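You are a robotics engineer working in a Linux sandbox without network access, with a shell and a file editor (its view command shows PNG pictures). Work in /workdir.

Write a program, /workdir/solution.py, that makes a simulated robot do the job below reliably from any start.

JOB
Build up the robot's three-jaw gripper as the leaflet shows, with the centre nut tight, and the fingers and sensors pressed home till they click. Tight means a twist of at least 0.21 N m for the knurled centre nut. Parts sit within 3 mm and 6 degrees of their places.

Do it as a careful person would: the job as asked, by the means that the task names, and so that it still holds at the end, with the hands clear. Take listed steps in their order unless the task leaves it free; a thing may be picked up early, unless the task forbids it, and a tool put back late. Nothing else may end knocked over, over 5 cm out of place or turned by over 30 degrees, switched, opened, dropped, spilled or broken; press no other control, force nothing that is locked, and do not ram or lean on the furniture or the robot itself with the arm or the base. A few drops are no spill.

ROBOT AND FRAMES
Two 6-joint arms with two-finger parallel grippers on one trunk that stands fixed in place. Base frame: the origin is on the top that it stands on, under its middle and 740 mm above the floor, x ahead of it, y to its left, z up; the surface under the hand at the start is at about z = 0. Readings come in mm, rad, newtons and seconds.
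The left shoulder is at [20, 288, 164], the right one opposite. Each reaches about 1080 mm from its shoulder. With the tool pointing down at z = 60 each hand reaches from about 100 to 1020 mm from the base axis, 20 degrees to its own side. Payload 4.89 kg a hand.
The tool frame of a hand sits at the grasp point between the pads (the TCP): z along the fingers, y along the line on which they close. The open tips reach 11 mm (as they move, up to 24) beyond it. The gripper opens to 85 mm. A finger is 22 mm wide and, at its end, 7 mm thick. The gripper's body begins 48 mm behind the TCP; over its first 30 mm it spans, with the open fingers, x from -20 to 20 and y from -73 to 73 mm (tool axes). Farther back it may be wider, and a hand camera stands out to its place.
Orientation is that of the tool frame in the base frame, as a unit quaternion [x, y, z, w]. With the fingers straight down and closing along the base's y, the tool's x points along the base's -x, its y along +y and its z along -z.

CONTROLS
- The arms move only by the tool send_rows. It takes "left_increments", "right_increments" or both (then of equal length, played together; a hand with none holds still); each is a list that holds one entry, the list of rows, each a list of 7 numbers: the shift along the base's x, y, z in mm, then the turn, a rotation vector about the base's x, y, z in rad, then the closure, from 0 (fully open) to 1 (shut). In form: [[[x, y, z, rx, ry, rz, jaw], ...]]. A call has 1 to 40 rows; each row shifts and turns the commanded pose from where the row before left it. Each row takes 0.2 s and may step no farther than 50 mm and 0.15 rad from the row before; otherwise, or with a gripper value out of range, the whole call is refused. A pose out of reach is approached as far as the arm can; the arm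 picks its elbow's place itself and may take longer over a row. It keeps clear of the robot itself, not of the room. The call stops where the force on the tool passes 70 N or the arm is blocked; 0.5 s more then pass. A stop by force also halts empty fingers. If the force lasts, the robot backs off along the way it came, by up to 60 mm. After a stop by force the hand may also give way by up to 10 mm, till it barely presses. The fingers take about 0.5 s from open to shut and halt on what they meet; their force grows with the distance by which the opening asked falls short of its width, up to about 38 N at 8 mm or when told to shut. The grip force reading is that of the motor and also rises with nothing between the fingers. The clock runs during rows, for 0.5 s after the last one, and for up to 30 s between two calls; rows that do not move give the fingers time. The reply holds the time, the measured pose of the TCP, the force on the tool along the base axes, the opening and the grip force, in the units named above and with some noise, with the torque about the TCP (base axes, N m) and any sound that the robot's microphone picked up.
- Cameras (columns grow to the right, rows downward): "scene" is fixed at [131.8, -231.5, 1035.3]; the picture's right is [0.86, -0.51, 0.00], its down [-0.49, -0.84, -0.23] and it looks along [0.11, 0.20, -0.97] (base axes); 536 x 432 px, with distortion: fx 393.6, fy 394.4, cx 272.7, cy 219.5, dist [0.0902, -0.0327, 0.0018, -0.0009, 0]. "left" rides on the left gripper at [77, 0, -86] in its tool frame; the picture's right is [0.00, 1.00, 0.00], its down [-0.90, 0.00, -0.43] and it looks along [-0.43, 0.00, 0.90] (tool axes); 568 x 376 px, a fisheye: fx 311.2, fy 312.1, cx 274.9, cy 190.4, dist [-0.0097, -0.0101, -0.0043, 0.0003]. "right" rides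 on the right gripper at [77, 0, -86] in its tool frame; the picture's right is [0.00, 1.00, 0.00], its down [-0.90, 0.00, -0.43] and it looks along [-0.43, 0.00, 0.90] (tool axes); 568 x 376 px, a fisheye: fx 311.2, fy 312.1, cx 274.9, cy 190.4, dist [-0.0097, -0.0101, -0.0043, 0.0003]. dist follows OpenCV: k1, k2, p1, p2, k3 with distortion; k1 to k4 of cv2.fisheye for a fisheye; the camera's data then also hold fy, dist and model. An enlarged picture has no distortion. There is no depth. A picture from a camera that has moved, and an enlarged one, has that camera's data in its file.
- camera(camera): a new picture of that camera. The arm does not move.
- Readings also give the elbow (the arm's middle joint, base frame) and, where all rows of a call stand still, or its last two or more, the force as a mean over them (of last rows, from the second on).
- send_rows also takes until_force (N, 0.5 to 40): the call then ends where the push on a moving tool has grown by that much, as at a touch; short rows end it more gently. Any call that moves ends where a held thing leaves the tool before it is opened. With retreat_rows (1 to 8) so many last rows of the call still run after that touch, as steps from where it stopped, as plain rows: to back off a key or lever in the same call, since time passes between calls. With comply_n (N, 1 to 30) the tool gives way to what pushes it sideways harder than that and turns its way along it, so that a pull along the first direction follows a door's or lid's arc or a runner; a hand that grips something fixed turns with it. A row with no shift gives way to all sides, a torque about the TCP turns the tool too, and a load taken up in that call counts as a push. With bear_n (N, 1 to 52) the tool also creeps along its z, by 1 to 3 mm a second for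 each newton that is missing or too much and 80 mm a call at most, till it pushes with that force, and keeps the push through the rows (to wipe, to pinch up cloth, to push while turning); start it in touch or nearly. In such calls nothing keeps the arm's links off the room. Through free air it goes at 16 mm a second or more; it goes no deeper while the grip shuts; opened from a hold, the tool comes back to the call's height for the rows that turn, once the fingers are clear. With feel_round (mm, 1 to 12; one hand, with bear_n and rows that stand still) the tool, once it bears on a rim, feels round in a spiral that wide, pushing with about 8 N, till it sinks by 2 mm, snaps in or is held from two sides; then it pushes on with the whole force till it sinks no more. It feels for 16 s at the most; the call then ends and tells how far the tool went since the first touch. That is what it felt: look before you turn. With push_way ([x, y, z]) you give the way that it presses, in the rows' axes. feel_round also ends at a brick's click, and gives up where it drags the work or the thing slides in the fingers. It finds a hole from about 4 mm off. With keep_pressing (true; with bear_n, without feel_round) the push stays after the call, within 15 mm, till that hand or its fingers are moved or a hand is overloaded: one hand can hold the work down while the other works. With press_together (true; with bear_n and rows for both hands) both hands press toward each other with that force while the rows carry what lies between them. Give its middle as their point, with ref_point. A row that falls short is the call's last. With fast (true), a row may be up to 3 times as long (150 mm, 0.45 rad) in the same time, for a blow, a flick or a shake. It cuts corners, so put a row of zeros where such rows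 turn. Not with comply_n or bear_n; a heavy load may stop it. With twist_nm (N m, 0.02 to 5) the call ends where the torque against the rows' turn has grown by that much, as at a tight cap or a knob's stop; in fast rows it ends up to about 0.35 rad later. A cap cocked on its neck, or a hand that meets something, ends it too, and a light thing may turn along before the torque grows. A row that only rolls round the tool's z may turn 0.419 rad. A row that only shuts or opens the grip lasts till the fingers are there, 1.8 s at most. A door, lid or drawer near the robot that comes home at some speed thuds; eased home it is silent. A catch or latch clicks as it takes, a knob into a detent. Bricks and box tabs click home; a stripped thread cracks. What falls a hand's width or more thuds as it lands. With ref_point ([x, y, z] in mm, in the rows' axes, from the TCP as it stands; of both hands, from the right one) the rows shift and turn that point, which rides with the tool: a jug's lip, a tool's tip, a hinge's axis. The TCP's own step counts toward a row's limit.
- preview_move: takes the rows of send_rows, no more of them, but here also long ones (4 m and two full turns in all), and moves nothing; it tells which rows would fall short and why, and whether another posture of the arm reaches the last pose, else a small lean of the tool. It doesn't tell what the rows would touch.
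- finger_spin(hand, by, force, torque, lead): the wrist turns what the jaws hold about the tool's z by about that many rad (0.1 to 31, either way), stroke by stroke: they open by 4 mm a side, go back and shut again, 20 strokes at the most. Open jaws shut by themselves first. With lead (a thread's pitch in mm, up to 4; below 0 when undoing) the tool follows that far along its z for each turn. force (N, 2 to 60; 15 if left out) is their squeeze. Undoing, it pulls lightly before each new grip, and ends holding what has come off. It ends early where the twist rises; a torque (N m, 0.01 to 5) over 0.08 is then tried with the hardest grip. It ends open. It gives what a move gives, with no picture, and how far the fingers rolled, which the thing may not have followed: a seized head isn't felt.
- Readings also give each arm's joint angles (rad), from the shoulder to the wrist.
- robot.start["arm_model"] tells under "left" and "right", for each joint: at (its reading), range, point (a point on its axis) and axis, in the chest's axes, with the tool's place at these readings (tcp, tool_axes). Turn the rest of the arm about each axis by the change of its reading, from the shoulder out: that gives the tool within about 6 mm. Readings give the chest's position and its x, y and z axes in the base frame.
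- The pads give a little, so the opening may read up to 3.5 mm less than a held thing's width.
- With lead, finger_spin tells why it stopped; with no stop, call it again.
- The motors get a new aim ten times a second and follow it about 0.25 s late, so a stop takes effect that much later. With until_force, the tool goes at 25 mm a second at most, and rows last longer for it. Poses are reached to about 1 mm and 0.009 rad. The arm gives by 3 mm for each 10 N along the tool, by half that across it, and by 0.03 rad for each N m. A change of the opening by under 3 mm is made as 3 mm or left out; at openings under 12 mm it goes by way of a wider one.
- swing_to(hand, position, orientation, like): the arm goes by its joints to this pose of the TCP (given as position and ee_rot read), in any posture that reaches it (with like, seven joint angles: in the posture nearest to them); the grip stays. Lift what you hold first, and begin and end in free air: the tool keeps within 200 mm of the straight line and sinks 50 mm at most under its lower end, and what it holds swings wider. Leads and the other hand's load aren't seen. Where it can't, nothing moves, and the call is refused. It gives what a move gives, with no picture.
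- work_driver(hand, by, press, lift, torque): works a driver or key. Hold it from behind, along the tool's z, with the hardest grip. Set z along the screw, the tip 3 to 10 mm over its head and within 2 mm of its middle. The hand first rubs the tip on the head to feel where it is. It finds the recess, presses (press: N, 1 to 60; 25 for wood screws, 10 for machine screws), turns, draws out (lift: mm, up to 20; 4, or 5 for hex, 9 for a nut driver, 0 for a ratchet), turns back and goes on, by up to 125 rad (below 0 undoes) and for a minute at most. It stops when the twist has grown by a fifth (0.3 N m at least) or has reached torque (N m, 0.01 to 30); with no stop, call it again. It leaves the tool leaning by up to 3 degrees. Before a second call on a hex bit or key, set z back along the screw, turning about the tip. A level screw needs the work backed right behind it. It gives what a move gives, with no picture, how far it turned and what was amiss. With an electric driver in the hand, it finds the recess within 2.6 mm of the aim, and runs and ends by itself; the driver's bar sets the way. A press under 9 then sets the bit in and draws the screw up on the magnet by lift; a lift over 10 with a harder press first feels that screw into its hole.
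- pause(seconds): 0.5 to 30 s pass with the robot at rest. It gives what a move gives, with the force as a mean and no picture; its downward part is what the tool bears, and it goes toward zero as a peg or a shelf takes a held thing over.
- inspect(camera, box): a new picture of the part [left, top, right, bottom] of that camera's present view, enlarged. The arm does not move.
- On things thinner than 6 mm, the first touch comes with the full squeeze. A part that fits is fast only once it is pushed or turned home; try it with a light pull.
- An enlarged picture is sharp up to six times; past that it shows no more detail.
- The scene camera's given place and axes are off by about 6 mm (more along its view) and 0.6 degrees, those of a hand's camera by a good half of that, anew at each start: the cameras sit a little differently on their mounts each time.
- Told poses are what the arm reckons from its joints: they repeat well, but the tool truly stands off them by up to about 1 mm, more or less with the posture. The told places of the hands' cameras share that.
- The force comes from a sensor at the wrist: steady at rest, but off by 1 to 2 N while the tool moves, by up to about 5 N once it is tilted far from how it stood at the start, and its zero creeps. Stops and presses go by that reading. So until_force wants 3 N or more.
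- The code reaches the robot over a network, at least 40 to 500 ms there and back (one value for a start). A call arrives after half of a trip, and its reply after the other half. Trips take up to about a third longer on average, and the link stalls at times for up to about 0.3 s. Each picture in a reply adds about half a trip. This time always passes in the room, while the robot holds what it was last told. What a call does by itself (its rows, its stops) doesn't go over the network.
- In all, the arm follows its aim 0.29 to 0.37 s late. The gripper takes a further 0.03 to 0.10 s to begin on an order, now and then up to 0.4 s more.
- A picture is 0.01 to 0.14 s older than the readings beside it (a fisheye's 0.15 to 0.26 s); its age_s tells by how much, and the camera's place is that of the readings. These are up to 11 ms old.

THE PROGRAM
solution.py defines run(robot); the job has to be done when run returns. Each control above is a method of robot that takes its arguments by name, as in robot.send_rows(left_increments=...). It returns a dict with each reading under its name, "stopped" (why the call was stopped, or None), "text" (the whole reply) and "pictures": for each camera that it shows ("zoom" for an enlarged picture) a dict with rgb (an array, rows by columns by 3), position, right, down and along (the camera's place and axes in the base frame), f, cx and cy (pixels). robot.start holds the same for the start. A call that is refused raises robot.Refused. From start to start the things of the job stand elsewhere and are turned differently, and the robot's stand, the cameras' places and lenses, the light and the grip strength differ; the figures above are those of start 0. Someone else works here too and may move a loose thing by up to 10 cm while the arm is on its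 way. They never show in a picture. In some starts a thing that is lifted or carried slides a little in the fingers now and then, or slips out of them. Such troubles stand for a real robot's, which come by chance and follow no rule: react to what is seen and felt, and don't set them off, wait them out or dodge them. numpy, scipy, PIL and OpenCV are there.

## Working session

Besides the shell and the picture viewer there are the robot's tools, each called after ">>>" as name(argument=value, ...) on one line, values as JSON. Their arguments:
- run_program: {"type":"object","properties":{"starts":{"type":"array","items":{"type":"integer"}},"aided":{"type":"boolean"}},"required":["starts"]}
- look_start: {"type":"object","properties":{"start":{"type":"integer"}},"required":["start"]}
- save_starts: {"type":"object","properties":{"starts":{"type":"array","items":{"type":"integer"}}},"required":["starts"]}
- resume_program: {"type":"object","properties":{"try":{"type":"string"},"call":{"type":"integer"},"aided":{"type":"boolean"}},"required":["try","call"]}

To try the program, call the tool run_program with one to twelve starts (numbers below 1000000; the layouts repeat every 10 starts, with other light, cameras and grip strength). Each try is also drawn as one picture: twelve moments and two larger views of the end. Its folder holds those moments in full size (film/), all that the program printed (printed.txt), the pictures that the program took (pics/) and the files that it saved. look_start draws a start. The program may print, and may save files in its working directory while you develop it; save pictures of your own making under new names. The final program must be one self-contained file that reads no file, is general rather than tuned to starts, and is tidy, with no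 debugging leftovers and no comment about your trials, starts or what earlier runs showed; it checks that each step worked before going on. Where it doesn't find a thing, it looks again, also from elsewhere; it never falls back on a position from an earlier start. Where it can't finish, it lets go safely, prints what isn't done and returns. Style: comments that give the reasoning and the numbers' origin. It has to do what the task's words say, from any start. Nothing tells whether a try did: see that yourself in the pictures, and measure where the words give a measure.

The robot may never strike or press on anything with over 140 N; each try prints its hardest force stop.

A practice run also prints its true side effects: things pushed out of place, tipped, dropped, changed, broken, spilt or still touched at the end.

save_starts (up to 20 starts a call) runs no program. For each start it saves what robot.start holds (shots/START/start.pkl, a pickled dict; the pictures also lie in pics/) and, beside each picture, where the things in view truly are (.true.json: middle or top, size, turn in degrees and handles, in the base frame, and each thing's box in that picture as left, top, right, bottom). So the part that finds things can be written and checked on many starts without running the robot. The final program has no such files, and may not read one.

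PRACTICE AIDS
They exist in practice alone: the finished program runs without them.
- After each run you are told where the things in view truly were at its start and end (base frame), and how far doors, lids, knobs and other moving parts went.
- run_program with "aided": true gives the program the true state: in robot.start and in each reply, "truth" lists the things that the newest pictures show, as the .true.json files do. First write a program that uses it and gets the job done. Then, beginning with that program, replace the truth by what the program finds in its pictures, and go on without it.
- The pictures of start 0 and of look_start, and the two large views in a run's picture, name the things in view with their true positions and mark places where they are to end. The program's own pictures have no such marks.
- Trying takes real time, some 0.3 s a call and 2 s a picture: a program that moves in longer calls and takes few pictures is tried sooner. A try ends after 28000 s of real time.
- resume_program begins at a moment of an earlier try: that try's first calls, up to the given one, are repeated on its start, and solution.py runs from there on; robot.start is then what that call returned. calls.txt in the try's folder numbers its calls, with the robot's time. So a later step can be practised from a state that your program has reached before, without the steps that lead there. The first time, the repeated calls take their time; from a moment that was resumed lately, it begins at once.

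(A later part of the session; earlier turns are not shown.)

```bash
cd /workdir && cat src/30_vision.py
```

```text
# ---------------------------------------------------------------- seeing

class View:
    """An enlarged (so undistorted) picture, the pose of the camera that took it, and the hand before it."""

    def __init__(self, picture, mount, hand):
        told = np.eye(4)
        axes = np.c_[picture["right"], picture["down"], picture["along"]]
        told[:3, :3], told[:3, 3] = Rotation.from_matrix(axes).as_matrix(), picture["position"]
        self.pose = told @ mount
        self.eye = self.pose[:3, 3]
        self.f, self.middle = picture["f"], np.array([picture["cx"], picture["cy"]])
        self.picture, self.rgb, self.hand = picture, picture["rgb"], hand
        self.size = np.array(self.rgb.shape[1::-1])
        # The square root gives edges on black parts about the weight of those on bright ones.
        self.image = cv2.GaussianBlur(np.sqrt(self.rgb.astype(np.float32) + 4) * 20, (0, 0), 0.9)
        # Most of a picture is plain surface, so its median slope measures the grain.
        self.grain = max(0.4, np.median(norm(self.image[:, 2:] - self.image[:, :-2], axis=2)) / 2)
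        self._maps = {}

    def project(self, points):
        local = apply(inv(self.pose), points)
        return local[..., :2] / local[..., 2:] * self.f + self.middle

    def on_plane(self, pixels, point, normal=UP):
        """Where the lines of sight of pixels meet a plane."""
        rays = (pixels - self.middle) / self.f @ self.pose[:3, :2].T + self.pose[:3, 2]
        return self.eye + rays * ((point - self.eye) @ normal / (rays @ normal))[..., None]

    def region(self, z, test):
        """The mask of the pixels whose points on the level z pass a test, made for every fourth one."""
        columns, rows = self.size // 4
        points = self.on_plane(4 * np.indices((rows, columns))[::-1].reshape(2, -1).T + 1.5, UP * z)
        return cv2.resize(test(points).reshape(rows, columns).astype(np.uint8), self.rgb.shape[1::-1]) > 0

    def clear_of(self, things, z):
        """Where the level z shows past these things, with 1.5 mm to spare."""
        return self.region(z + 2, lambda points: ~hidden(things, points, self.eye, 1.5))

    def scale(self, point):
        """Pixels to the mm at a point."""
        return self.f / apply(inv(self.pose), point)[2]

    def outline(self, shape, pose, others):
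        """The shape's edge points that show, with their pixels and normals in the picture."""
        points, ways = shape.edges(apply(inv(pose), self.eye))
        world = apply(pose, points)
        pixels = self.project(world)
        along = self.project(apply(pose, points + 0.1 * ways)) - pixels
        normals = along[:, ::-1] * (1, -1) / norm(along, axis=1, keepdims=True).clip(1e-9)
        seen = ((pixels > 4) & (pixels < self.size - 5)).all(1) & ~hidden([*others, self.hand], world, self.eye, 0.1)
        return points[seen], pixels[seen], normals[seen]

    def nearest_edges(self, pixels, normals, reach):
        """How far along each normal an edge lies, in pixels, and how sure it is (0 to 1)."""
        steps = np.arange(-np.ceil(reach) - 2, np.ceil(reach) + 3)
        along = normals[:, ::-1] * (-1, 1)
        profile = 0
        for aside in (-3, -1, 1, 3):
            grid = ((pixels + aside * along)[:, None] + steps[:, None] * normals[:, None]).astype(np.float32)
            profile = profile + cv2.remap(self.image, grid, None, cv2.INTER_LINEAR,
                                          borderMode=cv2.BORDER_REPLICATE) / 4
        slope = norm(profile[:, 2:] - profile[:, :-2], axis=2) / 2 / self.grain
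        before, here, after, steps = slope[:, :-2], slope[:, 1:-1], slope[:, 2:], steps[2:-2]
        merit = ((here >= before) & (here > after)) * here / (here + 6) * np.exp(-0.7 * (steps / reach) ** 2)
        best = np.arange(len(pixels)), merit.argmax(1)
        before, here, after = before[best], here[best], after[best]
        between = np.clip(0.5 * (before - after) / (before - 2 * here + after).clip(None, -1e-6), -0.5, 0.5)
        return steps[best[1]] + between, (merit[best] > 0) * here ** 4 / (here ** 4 + 1.8 ** 4)

    def edge_maps(self, shrink):
        """For eight directions, how much of an edge there is across them, in a smaller picture."""
        if shrink not in self._maps:
            small = cv2.resize(self.image, None, fx=1 / shrink, fy=1 / shrink, interpolation=cv2.INTER_AREA)
            dx, dy = (cv2.Sobel(small, cv2.CV_32F, *order, scale=1 / 8) for order in ((1, 0), (0, 1)))
            slopes = np.array([norm(dx * np.cos(a) + dy * np.sin(a), axis=2)
                               for a in np.arange(8) * np.pi / 8], np.float32)
            across = (slopes - np.roll(slopes, 4, axis=0)).clip(0)
            across /= across + 3 + 2 * self.grain
            # Taking off the local mean keeps print and other busy patches from matching everything.
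            self._maps[shrink] = np.array([cv2.GaussianBlur(m, (0, 0), 0.8) - 0.7 * cv2.blur(m, (15, 15))
                                           for m in across])
        return self._maps[shrink]


NEAR = (1.5, 1.0, 0.6, 0.3, 0.2, 0.2)
FAR = (3, 3, 2, 2, 1.5, *NEAR)
SURE = 0.55     # a right fit finds 0.65 (black jaws) to 0.95 of its edges, a wrong one under 0.5


def fit(views, shape, posed, sigma, others=(), reaches=NEAR, start=()):
    """Adjusts x so that the shape at posed(x, i) lies on the edges of each view i.

    Robust Gauss-Newton steps, looking for edges within the reaches (mm) one after another;
    sigma is how far each x is expected to be from 0. It begins at 0, or as near as it can
    to the start poses. Returns x and the share of the edge points that found their edge."""
    sigma = np.array(sigma, float)
    x, share = np.zeros(len(sigma)), 0.0
    if len(start):
        x = least_squares(lambda x: np.concatenate(
            [x / sigma] + [apply(posed(x, i) - pose, shape.points[::40]).ravel() for i, pose in enumerate(start)]),
            x, x_scale=sigma).x
    for reach in reaches:
        slopes, misses, sure, widths = [], [], [], []
        for i, view in enumerate(views):
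            pose = posed(x, i)
            points, pixels, normals = view.outline(shape, pose, others)
            if len(points) < 12:
                return x, 0.0
            width = max(reach * view.scale(pose[:3, 3]), 1.5 + 2 * reach)
            miss, weight = view.nearest_edges(pixels, normals, width)
            moved = [view.project(apply(posed(x + step, i), points)) for step in 1e-5 * np.eye(len(x))]
            slopes.append(((moved - pixels) * normals).sum(2).T / 1e-5)
            misses.append(miss)
            sure.append(weight)
            widths.append(np.full(len(miss), width))
        slopes, misses, sure, widths = map(np.concatenate, (slopes, misses, sure, widths))
        step = np.zeros(len(x))
        for _ in range(6):
            # Neighbouring points err alike, so each counts as if it were good to 2 pixels only.
            weight = sure / (1 + ((misses - slopes @ step) / (0.4 * widths)) ** 2) ** 2 / 2 ** 2
            step = np.linalg.solve(slopes.T @ (slopes * weight[:, None]) + np.diag(sigma ** -2),
                                   slopes.T @ (weight * misses) - x / sigma ** 2)
        x = x + step
        share = np.mean(sure * (np.abs(misses - slopes @ step) < 0.6 * widths))
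    return x, share


def refine(views, shape, pose, sigma, others=(), axes=None, **options):
    """Fits a pose near the given one. sigma: shifts along and turns about the axes (else the base's)."""
    pivot = frame(apply(pose, shape.points.mean(0) * (0, 0, 1)))
    if axes is not None:
        pivot[:3, :3] = axes[:3, :3]
    rest = inv(pivot) @ pose

    def posed(x, _=0):
        return pivot @ frame(x[:3], x[3:]) @ rest

    x, share = fit(views, shape, posed, sigma, others, **options)
    return posed(x), share


def search(view, shape, guesses, span, others=(), normal=UP, keep=3, step=0.45):
    """Slides each guessed pose by up to span mm in a plane, in steps; returns the few that match best."""
    heart = shape.points.mean(0)
    scale = view.scale(apply(guesses[0], heart))
    shrink = max(1, round(step * scale))
    room = int(span * scale / shrink) + 1
    maps = np.pad(view.edge_maps(shrink), ((0, 0), (room, room + 2), (room, room + 2)))
    windows = np.lib.stride_tricks.sliding_window_view(maps, (2 * room + 1,) * 2, axis=(1, 2))
    found = []
    for pose in guesses:
        _, pixels, normals = view.outline(shape, pose, others)
        if len(pixels) < 30:
            continue
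        thinned = slice(None, None, 1 + len(pixels) // 250)
        column, row = np.round((pixels[thinned] + 0.5) / shrink - 0.5).astype(int).T
        way = np.round(np.arctan2(normals[thinned, 1], normals[thinned, 0]) * 8 / np.pi).astype(int) % 8
        match = windows[way, row, column].sum(0) / (len(way) + 15)
        shift = (np.array(np.unravel_index(match.argmax(), match.shape)[::-1]) - room) * shrink
        middle = apply(pose, heart)
        moved = view.on_plane(view.project(middle) + shift, middle, normal)
        found.append((match.max(), frame(moved - middle) @ pose))
    return [pose for _, pose in sorted(found, key=lambda entry: -entry[0])[:keep]]


def locate(view, shape, guesses, span, sigma, others=(), axes=None, **options):
    """Search, then fit. Returns the best pose and its share of edges found."""
    fits = [refine([view], shape, pose, sigma, others, axes, **options)
            for pose in search(view, shape, guesses, span, others, UP if axes is None else axes[:3, 2])]
    return max(fits, key=lambda entry: entry[1], default=(guesses[0], 0.0))


def colour_masks(view):
    """Which pixels have which colour. Ratios to the bench's wood cancel the light and the
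    camera's colour cast; each limit lies about midway between the colours that it parts."""
    log = np.log(cv2.GaussianBlur(view.rgb.astype(np.float32), (0, 0), 1.0) + 8)
    wood = np.abs(log[..., 0] - log[..., 2] - 0.5) < 0.3
    if wood.mean() < 0.02:
        raise Setback("the bench does not show in the picture")
    red, green, blue = np.moveaxis(log - np.median(log[wood], axis=0), 2, 0)
    warmth, redness = red - blue, red - green
    grey, vivid = (warmth < -0.2) & (warmth > -0.8), warmth > 0.35
    return {"grey": grey, "black": grey & (green < -0.7), "blue": warmth < -0.8,
            "yellow": vivid & (redness < 0.1), "orange": vivid & (redness > 0.45),
            "bronze": vivid & (redness > 0.1) & (redness < 0.45)}


def patches(view, mask, areas, z):
    """The mask's patches whose area at height z is in that range, as (middle pixel, rim on that plane)."""
    level = UP * z
    # Fringes and lines under about 3 mm wide are no things.
    fringe = 1 + 2 * max(1, int(1.5 * view.scale(view.on_plane(view.size / 2, level))))
    mask = cv2.morphologyEx(mask.astype(np.uint8), cv2.MORPH_OPEN,
                            cv2.getStructuringElement(cv2.MORPH_ELLIPSE, (fringe, fringe)))
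    contours, family = cv2.findContours(mask, cv2.RETR_CCOMP, cv2.CHAIN_APPROX_NONE)
    for i, contour in enumerate(contours):
        rim = view.on_plane(contour[:, 0], level)[:, :2].astype(np.float32)
        if family[0, i, 3] < 0 and areas[0] < cv2.contourArea(rim) < areas[1]:
            yield contour[:, 0].mean(0), rim


def behind(view, pixel, kind, turn, floor):
    """The pose of a part that shows around that pixel and rests on the floor (a height), turned so."""
    rest = raised(turn, floor + kind.extent(-turn[2, :3]))
    heart = apply(rest, kind.heart)
    return frame(view.on_plane(pixel, heart) - heart) @ rest


def find_standing(view, kinds, pixel, floors, others):
    """The part of these kinds that fits best around a pixel, standing on one of the floors."""
    found = []
    for kind, floor in product(kinds, floors):
        guesses = [behind(view, pixel, kind, upright(yaw=yaw), floor + kind.stands)
                   for yaw in around(90)[:90 // (kind.folds or 90)]]
        found.append(Part(kind, *locate(view, kind.shape, guesses, 10 + kind.radius / 4,
                                        (3, 3, 0.4, 0.002, 0.002, 0.1), others)))
    return max(found, key=lambda part: part.share)


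def find_fallen(views, kind, spot, floor, others):
    """Likely poses of a part near a spot, turned any way: found in one view, fitted in both."""
    free = (4, 4, 4, 0.2, 0.2, 0.2)
    for first, second in (views, views[::-1]):
        guesses = [behind(first, first.project(spot), kind, turn, floor) for turn in kind.attitudes()]
        fits = [refine([first], kind.shape, pose, free, others, reaches=FAR)
                for pose in search(first, kind.shape, guesses, 16, others, keep=14, step=0.8)]
        for pose, _ in sorted(fits, key=lambda entry: -entry[1])[:5]:
            sight = unit(spot - first.eye)
            depths = [frame(sight * along) @ pose for along in range(-16, 11, 2)]
            for pose in search(second, kind.shape, depths, 1.5, others, keep=1):
                yield Part(kind, *refine(views, kind.shape, pose, free, others, reaches=FAR))
```

```bash
cd /workdir && cat src/40_arm.py src/50_bench.py
```

```text
# ---------------------------------------------------------------- the arms

DOWN = frame(turn=(0, np.pi, 0))        # fingers straight down, closing along y
WRIST = (0, 0, -242)                    # where the last two axes meet, from arm_model as the links below


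def tool(at, yaw=0.0, lean=0.0):
    """A tool pose. The camera looks along the yaw; a lean below 0 brings it lower."""
    return upright(at, yaw) @ frame(turn=(0, lean, 0)) @ DOWN


def at_height(pose, z):
    return raised(pose, z - pose[2, 3])


class Link:
    """The robot, its newest readings and what it has heard."""

    def __init__(self, robot):
        self.robot, self.now = robot, robot.start
        self.heard = ""

    def call(self, control, **arguments):
        try:
            reply = getattr(self.robot, control)(**arguments)
        except self.robot.Refused as refusal:
            raise Setback(f"{control} was refused: {refusal}") from refusal
        if "left_position" in reply:
            self.now = reply
        self.heard += "".join(line for line in reply["text"].splitlines() if "heard" in line)
        return reply

    def clicked(self):
        return "snap" in self.heard or "click" in self.heard


class Arm:
    def __init__(self, link, side):
        self.link, self.side = link, side
        self.sign = 1 if side == "left" else -1
        start = link.robot.start
        self.foot = np.array(start["arm_model"][side]["point"][0][:2])
        self.lens = start["pictures"][side]
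        self.camera = inv(self.pose) @ View(self.lens, np.eye(4)).pose     # as told, in the tool frame
        self.mount = np.eye(4)          # how the camera truly sits on that place
        self.body = None                # the body's pose as this arm reckons it
        self.closure = 0.0

    def reading(self, name):
        return np.array(self.link.now[f"{self.side}_{name}"], float)

    @property
    def pose(self):
        return frame(self.reading("position"), Rotation.from_quat(self.reading("ee_rot")).as_rotvec())

    @property
    def opening(self):
        return float(self.reading("opening"))

    def heading(self, pose):
        """The way the arm points for this pose: its wrist is 133 mm beside the arm's plane."""
        x, y = apply(pose, WRIST)[:2] - self.foot
        return np.arctan2(y, x) + self.sign * np.arcsin(min(1, 133 / np.hypot(x, y)))

    def links(self, pose):
        """Points along the arm at this pose, from the hand to the end of the forearm."""
        aside, wrist = polar(1, self.heading(pose) + np.pi / 2), apply(pose, WRIST)
        joint = wrist - 100 * unit(np.cross(pose[:3, 2], aside))
        chain = [wrist + 50 * pose[:3, 2], wrist, joint, joint + 127 * self.sign * aside]
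        return np.vstack([np.linspace(a, b, 3) for a, b in zip(chain[:-1], chain[1:])])

    def roll(self, pose):
        """The last joint's angle at this pose; it can go to 175 degrees either way."""
        return wrapped(yaw_of(pose @ DOWN) - self.heading(pose))

    def rows(self, poses, pace, turn_pace):
        """Rows along straight lines through the poses, turning the way round that the wrist can."""
        rows, last = [], self.pose
        for goal in poses:
            start = last
            yaws = np.array([self.heading(end) + self.roll(end) for end in (start, goal)])
            leans = np.array([rotvec(upright(yaw=-yaw) @ end @ DOWN) for yaw, end in zip(yaws, (start, goal))])
            places = np.array([start[:3, 3], goal[:3, 3]])
            turn = abs(yaws[1] - yaws[0]) + norm(leans[1] - leans[0])
            count = int(max(norm(places[1] - places[0]) / pace, turn / turn_pace)) + 1
            for k in range(1, count + 1):
                mix = np.array([1 - k / count, k / count])
                pose = upright(mix @ places, mix @ yaws) @ frame(turn=mix @ leans) @ DOWN
                rows.append(np.r_[pose[:3, 3] - last[:3, 3], rotvec(pose @ inv(last)), self.closure].tolist())
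                last = pose
        return rows

    def rest(self, count):
        return [[0.0] * 6 + [self.closure]] * count

    def send(self, rows, **options):
        """Plays rows, 40 to a call, until one is stopped."""
        for first in range(0, len(rows), 40):
            reply = self.link.call("send_rows", **{f"{self.side}_increments": [rows[first:first + 40]]}, **options)
            if reply["stopped"]:
                break
        return reply

    def reaches(self, *poses):
        """Whether the arm can go through these poses, by the robot's own preview."""
        if any(abs(self.roll(pose)) > rad(172) for pose in poses):
            return False
        rows = self.rows(poses, 300, 0.7)
        reply = self.link.call("preview_move", **{f"{self.side}_increments": [rows]})
        return "fall short" not in reply["text"]

    def move(self, *poses, pace=35.0):
        """Goes through free air. Two rows of rest let the arm (0.37 s late) stand still for a picture."""
        for route in (poses, poses[-1:], poses[-1:]):
            reply = self.send(self.rows(route, pace, 0.14) + self.rest(2))
            if reply["stopped"]:
                raise Setback(reply["stopped"])
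            error = inv(poses[-1]) @ self.pose
            if norm(error[:3, 3]) < 4 and norm(rotvec(error)) < 0.04:
                return
        raise Setback(f"the {self.side} arm fell short")

    def line_up(self, pose):
        """Takes out the sideways miss at the fingertips, as far as the arm's 1 mm steps allow."""
        for _ in range(3):
            miss = (apply(pose, (0, 0, 35)) - apply(self.pose, (0, 0, 35)))[:2]
            if norm(miss) < 0.55:
                break
            self.send([[*miss.tolist(), 0, 0, 0, 0, self.closure]] + self.rest(1))

    def lower(self, depth, pace, force):
        """Goes straight down until it touches. Returns whether it did."""
        return bool(self.send(self.rows([raised(self.pose, -depth)], pace, 0.1), until_force=force)["stopped"])

    def press(self, force, **options):
        self.send(self.rest(2 if options else 6), bear_n=force, push_way=[0, 0, -1], **options)
        log('    pressed', force, self.pose[:3, 3], self.reading("contact_force"))  #DEV

    def ease(self):
        """Takes the strain off by the arm's stated give: 0.3 mm for each N, half that across."""
        for _ in range(3):
            load = self.reading("contact_force")
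            if norm(load) < 7:
                break
            self.send([[*(load * (0.1, 0.1, 0.27)).tolist(), 0, 0, 0, self.closure]] + self.rest(1))

    def aim_opening(self, opening):
        self.closure = float(np.clip(1 - opening / 85, 0, 1))

    def open_to(self, opening):
        self.aim_opening(opening)
        self.send(self.rest(3))

    def look(self, points, margin=8.0):
        """An enlarged picture that holds the points and margin mm around them."""
        local = apply(inv(self.pose @ self.camera @ self.mount), np.atleast_2d(points))
        off_axis = norm(local[:, :2], axis=1, keepdims=True).clip(1e-6)
        angle = np.arctan2(off_axis, local[:, 2:])
        bent = angle * (1 + sum(k * angle ** (2 * i + 2) for i, k in enumerate(self.lens["dist"][:4])))
        pixels = local[:, :2] / off_axis * bent * self.lens["f"] + (self.lens["cx"], self.lens["cy"])
        size = np.array(self.lens["rgb"].shape[1::-1])
        # A box under a sixth of the picture's width would show no more detail.
        side = np.ptp(pixels, axis=0).max() + 2 * margin * self.lens["f"] / norm(local, axis=1).mean()
        side = int(np.clip(side, size[0] / 6, size[1]))
        corner = np.clip((pixels.min(0) + pixels.max(0) - side) / 2, 0, size - side).astype(int)
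        reply = self.link.call("inspect", camera=self.side, box=np.r_[corner, corner + side].tolist())
        return View(reply["pictures"]["zoom"], self.mount, (hand_shape(self.opening + 2.5), self.pose))



# ---------------------------------------------------------------- what is on the bench

class Bench:
    """Where everything is, as last seen."""

    def __init__(self, feet):
        self.feet = feet
        self.body = None        # its pose, as the arm at work reckons it
        self.fitted = []        # (kind, pose on the body)
        self.loose = []
        # The robot's trunk, the feet of its arms, and the back of the bench with other people's things.
        self.furniture = (Shape(1.0).block((-120, -55, 0), (90, 55, 200), rims=False)
                          .block((580, -700, 0), (800, 700, 300), rims=False))
        for foot in feet:
            self.furniture.turned([(77, 0), (77, 240)], foot, rims=False)

    def assembly(self, but=None):
        return [(BODY, self.body)] + [(kind.shape, self.body @ at) for kind, at in self.fitted if at is not but]

    def things(self, but=None):
        """Shapes and poses of the assembly and the loose parts."""
        return self.assembly(but) + [(part.kind.shape, part.pose) for part in self.loose if part is not but]

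    def missing(self, kinds):
        """Those of the kinds of which a part has yet to be fitted."""
        return [kind for kind in kinds if any(kind is step[0] for step in STEPS[len(self.fitted):])]

    @property
    def deck(self):
        """The height of the assembly's top face: the cover's or, till that is on, the body's."""
        return BODY_TOP + (0 if self.missing([COVER]) else COVER_DISC)

    def floors(self, spot):
        """The heights of the level faces on which a part at that spot may rest."""
        if spot[2] > BODY_TOP - SLOT_DEPTH:
            return [self.deck]
        return [0.0] * int(self.off_plate(spot) > -8) + [PLATE_TOP] * int(self.off_plate(spot) < 8)

    def gap(self, points, but=None):
        near = [(shape, at) for shape, at in self.things(but) if norm(points - at[:3, 3], axis=1).min() < 160]
        return min(shape.gap(apply(inv(at), points)) for shape, at in near + [(self.furniture, np.eye(4))])

    def crowding(self, pose):
        """How near the camera and the wrist come to the robot itself: 0 if they are far."""
        bulk = apply(pose, [(77, 0, -86), np.multiply(WRIST, 0.7)])[:, :2]
        return sum((1 - norm(bulk - post, axis=1) / 220).clip(0).sum() for post in (*self.feet, (0, 0)))

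    def open_at(self, point):
        """Whether a point is on the part of the bench that lies open before the robot."""
        return (0 < point[0] < 560 and abs(point[1]) < 490
                and self.furniture.gap(np.array([[point[0], point[1], 1.0]])) > 8)

    def off_plate(self, point):
        return (np.abs(apply(inv(self.body), point)[:2]) - (61, 74)).max()

    def find_fixtures(self, views):
        """Finds the body roughly, by its blue plate, and fences off the leaflet's stand behind it."""
        masks = [colour_masks(view) for view in views]
        plates = []
        for view, mask in zip(views, masks):
            # The body and its label cut the plate into pieces; closing the mask joins them.
            blue = cv2.morphologyEx(mask["blue"].astype(np.uint8), cv2.MORPH_CLOSE, np.ones((51, 51), np.uint8))
            for _, rim in patches(view, blue, (4000, 25000), PLATE_TOP):
                middle, sides, angle = cv2.minAreaRect(rim)
                if self.open_at(middle) and min(norm(middle - foot) for foot in self.feet) > 200:
                    # The body's x lies along the plate's short side, one way or the other.
                    yaw = rad(angle + 90 * (sides[0] > sides[1]))
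                    plates.append((norm(np.sort(sides) - (122, 148)), (*middle, BODY_TOP), yaw))
        if not plates:
            raise Setback("the gripper's body was not found")
        self.body = upright(*min(plates)[1:])
        for view, mask in zip(views, masks):
            for _, rim in patches(view, mask["grey"], (9000, np.inf), 0):
                for post in rim[::25]:
                    if self.body[0, 3] + 130 < post[0] < 580:
                        self.furniture.turned([(15, 0), (15, 130)], post + (10, 0), rims=False)

    def sight(self, view, middle=UP, radius=np.inf, wanted=None):
        """Renews what is known within radius of a point. If a kind is wanted, shapes are fitted
        too; if the point is on the assembly's top face, that kind is looked for there."""
        masks, seen = colour_masks(view), []
        fixed = self.assembly() + [(self.furniture, np.eye(4)), view.hand]
        if middle[2] < BODY_TOP:
            self.loose = [part for part in self.loose if norm(part.heart[:2] - middle[:2]) > radius]
            groups = [[BLOCK]] + [self.missing(kinds) for kinds in ([SENSOR], [COVER], [RING], [JAW], [NUT, FINGER])]
            level, clear = PLATE_TOP, view.clear_of(fixed, PLATE_TOP)
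        else:
            groups, level = [[wanted]], self.deck + 6
            clear = view.clear_of(fixed, self.deck) & view.region(
                self.deck, lambda points: norm(points[:, :2] - self.body[:2, 3], axis=1) < 45)
        # A second round finds a part whose patch ran together with that of one found in the first.
        for kinds in [kinds for kinds in groups if kinds for _ in range(2 if wanted else 1)]:
            for pixel, rim in patches(view, masks[kinds[0].colour] & clear, kinds[0].areas, level):
                spot = np.r_[rim.mean(0), level]
                known = [(part.kind.shape, part.pose) for part in seen]
                if (norm(spot[:2] - middle[:2]) > radius + 15 or not self.open_at(spot)
                        or any(part.kind.areas == kinds[0].areas and norm(view.project(part.heart) - pixel)
                               < 12 * view.scale(spot) for part in seen)):
                    continue
                # Going by its patch alone: the nut is 28 mm across, a finger 15.
                kind = kinds[0] if min(cv2.minAreaRect(rim)[1]) > 22 else kinds[-1]
                along = cv2.fitLine(rim, cv2.DIST_L2, 0, 0.01, 0.01)[:2, 0]
                part = Part(kind, behind(view, pixel, kind, upright(yaw=np.arctan2(along[1], along[0])),
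                                         self.floors(spot)[0] + kind.stands))
                if wanted:
                    standing = find_standing(view, kinds, pixel, self.floors(spot), self.assembly() + known)
                    part = standing if standing.share > SURE else part
                part.patch = spot
                seen.append(part)
                if part.kind.colour in ("grey", "black"):
                    for colour in ("grey", "black"):
                        masks[colour] = masks[colour] & view.clear_of([(part.kind.shape, part.pose)], -2)
        log('  sight', [(p.kind.name.split()[-1], p.heart.round().tolist(), round(float(p.share), 2)) for p in seen])  #DEV
        overlay('sight', view, *[(p.kind.shape, p.pose, []) for p in seen])  #DEV
        self.loose = seen + [old for old in self.loose
                             if not any(new.kind.areas == old.kind.areas and norm(new.heart - old.heart) < 22
                                        for new in seen)]
        return seen

    def survey(self, views):
        """Renews all that is known. Where views overlap, the nearer one counts."""
        seen = [(norm(part.heart - view.eye), part) for view in views for part in self.sight(view)]
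        self.loose = []
        for _, part in sorted(seen, key=lambda entry: entry[0]):
            if not any(old.kind.areas == part.kind.areas and norm(old.heart - part.heart) < 10 + part.kind.radius
                       for old in self.loose):
                self.loose.append(part)
```

```bash
cd /workdir && sed -n 1,330p src/60_job.py
```

```text
# ---------------------------------------------------------------- ways to hold a part

# How far a hand can lean at the bench: to one side till its camera is 25 mm above the TCP, and
# to the other so far that the two make the quarter turn which stands a lying part up.
LEANS = rad([-35, 55])
SPARE = 11.0        # the fingers open this much wider than the part to go round it


def righted(part, hold):
    """How a part that was taken with this hold (a tool pose in its frame) is best put down:
    the direction in its frame that is then up, and the tilt at which it comes to rest."""
    lean = np.clip(np.arctan2(hold[2, 0], -hold[2, 2]), *LEANS)
    up = hold[:3, :3] @ (np.sin(lean), 0, -np.cos(lean))
    if up[2] > np.cos(rad(part.kind.rights)):
        return up, 0.0
    if abs(up[2]) < 0.15 and part.pose[2, 2] < -0.8:
        return unit(up * (1, 1, 0)), np.pi / 2
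    return part.pose[2, :3], tilt_of(part.pose)


def holds(part):
    """Ways to take a part as it rests: (cost, tool pose in the part's frame, width). Those for
    fitting it cost least, then those that right it, then those that can only move it."""
    kind, tilt = part.kind, tilt_of(part.pose)
    for side, width in enumerate(kind.widths if tilt < rad(50) else ()):
        for spin, lean in product(around(kind.folds or 12) + np.pi + side * np.pi / 2, rad([0, -16, 16, -30, 30])):
            # A leaning fingertip, 22 mm wide, hangs lower by one corner.
            tips = tool((0, 0, kind.tips + 11 * abs(np.sin(lean))), spin, lean)
            yield 3 * side + 12 * lean ** 2, tips @ frame((kind.aside, 0, -tip_reach(width))), width
    if tilt < rad(20):
        return
    # The fingers close level, across the part or else from end to end.
    lying = tilt < rad(165)
    way = part.pose[:2, 2 if lying else 0]
    for yaw, lean in product(around(4 if lying or kind.folds else 12), np.r_[LEANS, rad([-18, 0, 20, 40])]):
        turn = frame(turn=rotvec(inv(part.pose) @ tool(UP, np.arctan2(way[1], way[0]) + yaw, lean)))
        across, up = turn[:3, 1], part.pose[2, :3]
        width = kind.extent(across) + kind.extent(-across)
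        grip = UP * kind.waist + across * (kind.extent(across) - width / 2 - kind.waist * across[2])
        cost = 6 + 4 * righted(part, turn)[1] + 3 * abs(across[2]) + abs(lean)
        # The pads reach as far down as the floor allows, and cover the waist by 3 mm at least.
        for aside, depth in product((0, -4, 4, -8, 8), (6, 3) if width < 70 else ()):
            hold = frame(grip) @ turn @ frame((aside, 0, depth - tip_reach(width)))
            corner = (apply(hold, [(x, 0, tip_reach(width)) for x in (-11, 11)]) @ up).min() + kind.extent(-up)
            lift = max(0, 2.2 - corner)
            yield cost + 0.15 * abs(aside) + 0.5 * lift - 0.25 * depth, frame(up * lift) @ hold, width


# ---------------------------------------------------------------- the job

class Job:
    def __init__(self, robot):
        self.link = Link(robot)
        self.arms = [Arm(self.link, "left"), Arm(self.link, "right")]
        self.bench = Bench([arm.foot for arm in self.arms])
        self.arm = None         # the arm at work; the other one is parked
        self.load = None        # the part in its hand, as it rested before
        self.held = None        # that part's pose in the tool frame
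        self.setbacks = 0       # in the present step
        self.dice = np.random.default_rng(0)

    # ---- getting about

    @staticmethod
    def gate(arm):
        """A pose in free air between an arm's park and the bench."""
        return tool((380, arm.sign * 240, 550))

    def park(self, arm):
        """Folded high over the trunk, an arm leaves the other one the whole bench and overlooks it."""
        route = [at_height(arm.pose, 240)] if arm.pose[2, 3] < 230 else []
        arm.move(*route, self.gate(arm), tool((40, arm.sign * 145, 700), lean=rad(-5)), pace=45)

    def use(self, arm):
        """Brings that arm to the bench and parks the other; with None, parks both."""
        if arm is self.arm:
            return
        if self.arm:
            self.park(self.arm)
        self.arm = arm
        if arm:
            if arm.body is not None:
                self.bench.body = arm.body
            above = tool((*self.bench.body[:2, 3], 300))
            arm.move(self.gate(arm), tool(above[:3, 3], arm.heading(above)), pace=45)

    def over(self, pose):
        """The pose at travelling height: the load 25 mm above the assembly or, away from that,
        above the tallest loose part. An empty hand keeps higher, where it sees more."""
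        tops = [STUD_TOP] + [at[2, 3] + kind.extent(UP) for kind, at in self.bench.fitted]
        top = np.interp(norm(pose[:2, 3] - self.bench.body[:2, 3]), (180, 300),
                        (BODY_TOP + max(tops), SENSOR.stands + SENSOR.extent(UP)))
        return at_height(pose, top + 25 + (max(30, norm(self.held[:3, 3])) if self.load else 65))

    def room(self, pose, opening, but=None):
        """How far the hand and the wrist's housings (60 mm round their axes) stay from all else."""
        hand, links = apply(pose, hand_points(round(opening))), self.arm.links(pose)
        return min(self.bench.gap(hand, but), self.bench.gap(links) - 60, links[:, 2].min() - 60)

    def route(self, goal):
        """A way up, across and down to the goal that the arm can go, or None."""
        start, end = self.over(self.arm.pose), self.over(goal)
        way, hub = (end - start)[:2, 3], self.bench.body[:2, 3]
        nearest = start[:2, 3] + way * np.clip((hub - start[:2, 3]) @ way / (way @ way + 1e-6), 0, 1)
        for stop in (nearest, hub):
            # The hand does its turning at the stop, where it is highest and farthest from the robot.
            turning = [self.over(frame((*(stop - pose[:2, 3]), 0)) @ pose) for pose in (start, end)]
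            route = [start, *turning, end, goal]
            if self.arm.reaches(*route):
                return route
        return None

    def choose(self, options):
        """Of (cost, tool pose, ...) options, the cheapest that the arm can get to, and the way there.
        After a setback chance has a say, so that what failed is not simply done again."""
        def cost(option):
            roll = self.arm.roll(option[1])
            return (option[0] + 2 * self.bench.crowding(option[1]) + 0.05 * abs(roll)
                    + 0.1 * abs(roll - self.arm.roll(self.arm.pose)) + 0.3 * self.setbacks * self.dice.random())

        failed = []
        for option in sorted(options, key=cost):
            if len(failed) < 20 and all(norm(rotvec(option[1] @ inv(pose))) > 0.1
                                        or norm((option[1] - pose)[:3, 3]) > 20 for pose in failed):
                route = self.route(option[1])
                if route:
                    return route, option
                failed.append(option[1])
        return None, None

    def carry(self, *poses):
        """Moves with a load, at 100 mm a second: what slips out then doesn't fly far."""
        self.arm.move(*poses, pace=20)
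        self.feel_load()

    # ---- finding things

    def overviews(self):
        """A picture of each half of the bench from the parked hands."""
        self.use(None)
        return [arm.look([(x, arm.sign * y, 0) for x in (0, 560) for y in (-80, 500)], 0) for arm in self.arms]

    def calibrate(self, arm):
        """Looks at the body from four sides, and fits its pose and the camera's true seat together."""
        self.use(arm)
        middle = apply(self.bench.body, (0, 0, -8))
        guesses = [self.bench.body @ upright(UP * z, rad(yaw + flip))
                   for z in range(-15, 16, 3) for yaw in range(-4, 5, 2) for flip in (0, 180)]
        views, poses = [], []
        for roll, lean, distance in ((-125, 0, 200), (-40, -22, 210), (45, 22, 240), (125, 0, 200)):
            turn = tool((0, 0, 0), arm.heading(tool(middle)) + rad(roll), rad(lean))
            camera = turn @ arm.camera
            arm.move(frame(middle - camera[:3, 2] * (distance + 10 * self.setbacks) - camera[:3, 3]) @ turn)
            view = arm.look(middle, 75)
            pose, share = locate(view, BODY, guesses, 25, (5, 5, 8, 0.02, 0.02, 0.05), reaches=FAR)
            log('  cal', ps(pose), round(share, 2))  #DEV
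            if share > SURE + 0.1:
                views.append(view)
                poses.append(pose)
        if len(views) < 3:
            raise Setback("the gripper's body was not recognised")
        rough = upright((*np.mean([pose[:2, 3] for pose in poses], axis=0), BODY_TOP), yaw_of(poses[0]))

        def posed(x, i):
            # The camera's seat, the body's pose, and a little for each posture's own error.
            camera = views[i].pose
            return (camera @ inv(frame(x[:3], x[3:6])) @ inv(camera)
                    @ frame(x[10 + 3 * i:13 + 3 * i]) @ rough @ upright(x[6:9], x[9]))

        x, share = fit(views, BODY, posed, [4] * 3 + [0.008] * 3 + [5, 5, 0.4, 0.05] + [0.25] * 3 * len(views),
                       start=poses)
        if share < SURE + 0.1:
            raise Setback("the pictures of the body do not agree")
        arm.mount = arm.mount @ frame(x[:3], x[3:6])
        arm.body = self.bench.body = rough @ upright(x[6:9], x[9])
        log(arm.side, 'mount', ps(arm.mount), 'body', ps(arm.body), round(share, 2))  #DEV

    def prepare(self):
        self.use(None)
        for arm in self.arms:
            self.park(arm)
        views = self.overviews()
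        self.bench.find_fixtures(views)
        for arm in self.arms:
            self.calibrate(arm)
        self.bench.survey([View(view.picture, arm.mount, view.hand) for view, arm in zip(views, self.arms)])

    def turn_to(self, spot, eyes=()):
        """Brings the camera to where nothing hides the spot, and to see it from another side
        (by 45 degrees, if it can) than from those eyes. Returns whether the arm could."""
        rise, options = self.over(tool(spot))[2, 3] - spot[2], []
        probes = np.array([spot + polar(9, a, 3) for a in around(6)])
        for yaw, lean in product(around(12), rad([0, -16])):
            pose = tool(spot, yaw, lean) @ frame((0, 0, -rise / np.cos(lean)))
            eye = (pose @ self.arm.camera)[:3, 3]
            alike = sum(max(0, 0.8 - norm(unit(eye - spot) - unit(other - spot))) for other in eyes)
            options.append((abs(lean) + 5 * hidden(self.bench.assembly(), probes, eye, 0).mean() + 6 * alike, pose))
        route, _ = self.choose(options)
        if route:
            self.arm.aim_opening(60)
            self.arm.move(*route)
        return bool(route)

    def study(self, part):
        """Measures from two sides a part that doesn't plainly stand on its foot."""
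        bench, spot = self.bench, part.patch
        views = [self.arm.look(spot, part.kind.radius + 35)]
        self.turn_to(spot, [views[0].eye])
        views.append(self.arm.look(spot, part.kind.radius + 35))
        bench.loose.remove(part)
        others = bench.assembly() + [(other.kind.shape, other.pose) for other in bench.loose if other.share > SURE]
        kinds = bench.missing([NUT, FINGER]) if part.kind.colour == "grey" else [part.kind]
        found = [find_standing(view, kinds, view.project(part.heart), bench.floors(spot), others) for view in views]
        for new in found:
            new.pose, new.share = refine(views, new.kind.shape, new.pose, (3, 3, 2, 0.002, 0.002, 0.1), others)
        # Of two fits that are about as good, the standing one is the likelier.
        standing = max(found, key=lambda new: new.share)
        found = [new for kind in kinds for new in find_fallen(views, kind, spot, bench.floors(spot)[0], others)
                 if new.share > standing.share + 0.06]
        best = max(found, key=lambda new: new.share, default=standing)
        log('  study', best.kind.name, ps(best.pose), 'centre', apply(best.pose, UP * best.kind.extent(UP) / 2).round(1), 'tilt', round(np.degrees(tilt_of(best.pose))), round(best.share, 2), 'standing', round(standing.share, 2), 'call', DBG['calls'])  #DEV
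        study_dump(self, part, views, others, best)  #DEV
        if best.share > SURE:
            # Two views give the height to about 2 mm; the floor gives it better.
            lowest = apply(best.pose, best.kind.skin)[:, 2].min()
            for floor in bench.floors(spot):
                if abs(lowest - floor) < 2.5:
                    best.pose = raised(best.pose, floor - lowest)
            bench.loose.append(best)
        return best

    def examine(self, spot, kind):
        """Looks at what is around a spot. Returns the part of this kind there, if there is one."""
        seen = self.bench.sight(self.arm.look(spot, 95), spot, 65, kind)
        for part in sorted(seen, key=lambda part: (part.share < SURE, norm(part.heart - spot))):
            # An upright shape can find as many as 0.7 of its edges on a part that stands on its head.
            if part.kind.areas == kind.areas and part.share < (SURE + 0.1 if kind is JAW else 0.72):
                part = self.study(part)
            if part.kind is kind and part.share > SURE:
                return part
        return None

    def leads(self, kind):
        """Spots at which to look for a part: after a setback on top of the assembly, where it
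        would be in the way; where one was last seen, or shows in a new overview; and then all
        round the assembly, which hides some of the bench."""
        bench = self.bench
        if self.setbacks:
            yield np.r_[bench.body[:2, 3], bench.deck + 6]
        for renew in (False, True):
            if renew:
                bench.survey(self.overviews())
            likely = [part for part in bench.loose
                      if part.kind is kind or (renew and part.kind.areas == kind.areas)]
            likely.sort(key=lambda part: (part.kind is not kind, bench.off_plate(part.heart) < 0,
                                          bench.off_plate(part.heart)))
            yield from [np.r_[part.heart[:2], 15] for part in likely]
        yield from apply(bench.body, [polar(100, a, 15 - BODY_TOP) for a in around(6)])

    def fetch(self, kind):
        """Takes a part of this kind from wherever it is."""
        for spot in self.leads(kind):
            part = None
            # An arm is cramped within about 330 mm of its own foot.
            for arm in sorted(self.arms, key=lambda arm: (norm(spot[:2] - arm.foot) < 330, arm is not self.arm,
                                                          -norm(spot[:2] - arm.foot))):
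                self.use(arm)
                if self.turn_to(spot):
                    part = self.examine(spot, kind)
                    if not part:
                        break
                    if self.take(part):
                        return
            # If it is hemmed in, its nearest neighbour is moved away.
            for other in sorted(self.bench.loose, key=lambda other: norm(other.heart - part.heart)) if part else ():
                if (other is not part and other.share > SURE and other.kind not in (BLOCK, SENSOR)
                        and norm(other.heart - part.heart) < other.kind.radius + 45 and self.take(other)):
                    raise Setback(f"a {other.kind.name} is in the way of the {kind.name}")
        raise Setback(f"no {kind.name} was found within reach")

    # ---- taking and leaving parts

    def take(self, part):
        """Picks a part up. Returns whether the arm could get at it."""
        arm, kind, options = self.arm, part.kind, []
        for cost, hold, width in holds(part):
            room = self.room(part.pose @ hold, width + SPARE, but=part)
            if room > 0.5:
                options.append((cost - min(room, 10) / 5, part.pose @ hold, hold, width))
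        route, option = self.choose(options)
        if not route:
            return False
        _, goal, hold, width = option
        arm.aim_opening(width + SPARE)
        arm.move(*route[:-1], raised(goal, 50))
        # It may have been moved meanwhile, so it is measured once more just before it is gripped.
        view = arm.look(apply(part.pose, kind.skin), 10)
        others = self.bench.things(but=part)
        part.pose, share = locate(view, kind.shape, [part.pose], 5, (3, 3, 0.1, 0.002, 0.002, 0.05), others)
        log(kind.name, arm.side, 'table', ps(part.pose), round(share, 2), 'hold', ps(hold @ DOWN), 'lean', round(np.degrees(np.arcsin(goal[2, 0]))), 'cost', round(option[0], 1), 'w', round(width, 1))  #DEV
        overlay('table', view, (kind.shape, part.pose, others))  #DEV
        if share < SURE - 0.1:
            raise Setback(f"the {kind.name} is no longer where it was")
        goal = part.pose @ hold
        arm.move(raised(goal, 32), pace=15)
        arm.line_up(goal)
        arm.lower(arm.pose[2, 3] - goal[2, 3], 5, 8)
        if arm.pose[2, 3] > goal[2, 3] + 3:
            raise Setback(f"the fingers met something above the {kind.name}")
        arm.open_to(0)
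        log('  gripped', arm.opening, arm.reading('gripper_force'), arm.reading('contact_force'), ps(inv(goal) @ arm.pose))  #DEV
        if abs(arm.opening - width + 1) > 3.5:
            arm.open_to(max(width, arm.opening) + SPARE)
            raise Setback(f"the {kind.name} was not caught properly")
        self.bench.loose.remove(part)
        self.load, self.held = part, inv(arm.pose) @ part.pose
        self.see_load(self.look_at_load(), lifted=False)
        arm.move(raised(arm.pose, 25), pace=8)
        return True

    def feel_load(self):
        if self.arm.opening < 2:
            raise Setback(f"the {self.load.kind.name} has slipped out")

    def look_at_load(self, *also):
        return self.arm.look(np.vstack([apply(self.arm.pose @ self.held, self.load.kind.skin), *also]), 14)

    def see_load(self, view, lifted=True):
        """Measures how the part sits in the fingers, where, once lifted, it may have slid down or swung."""
```

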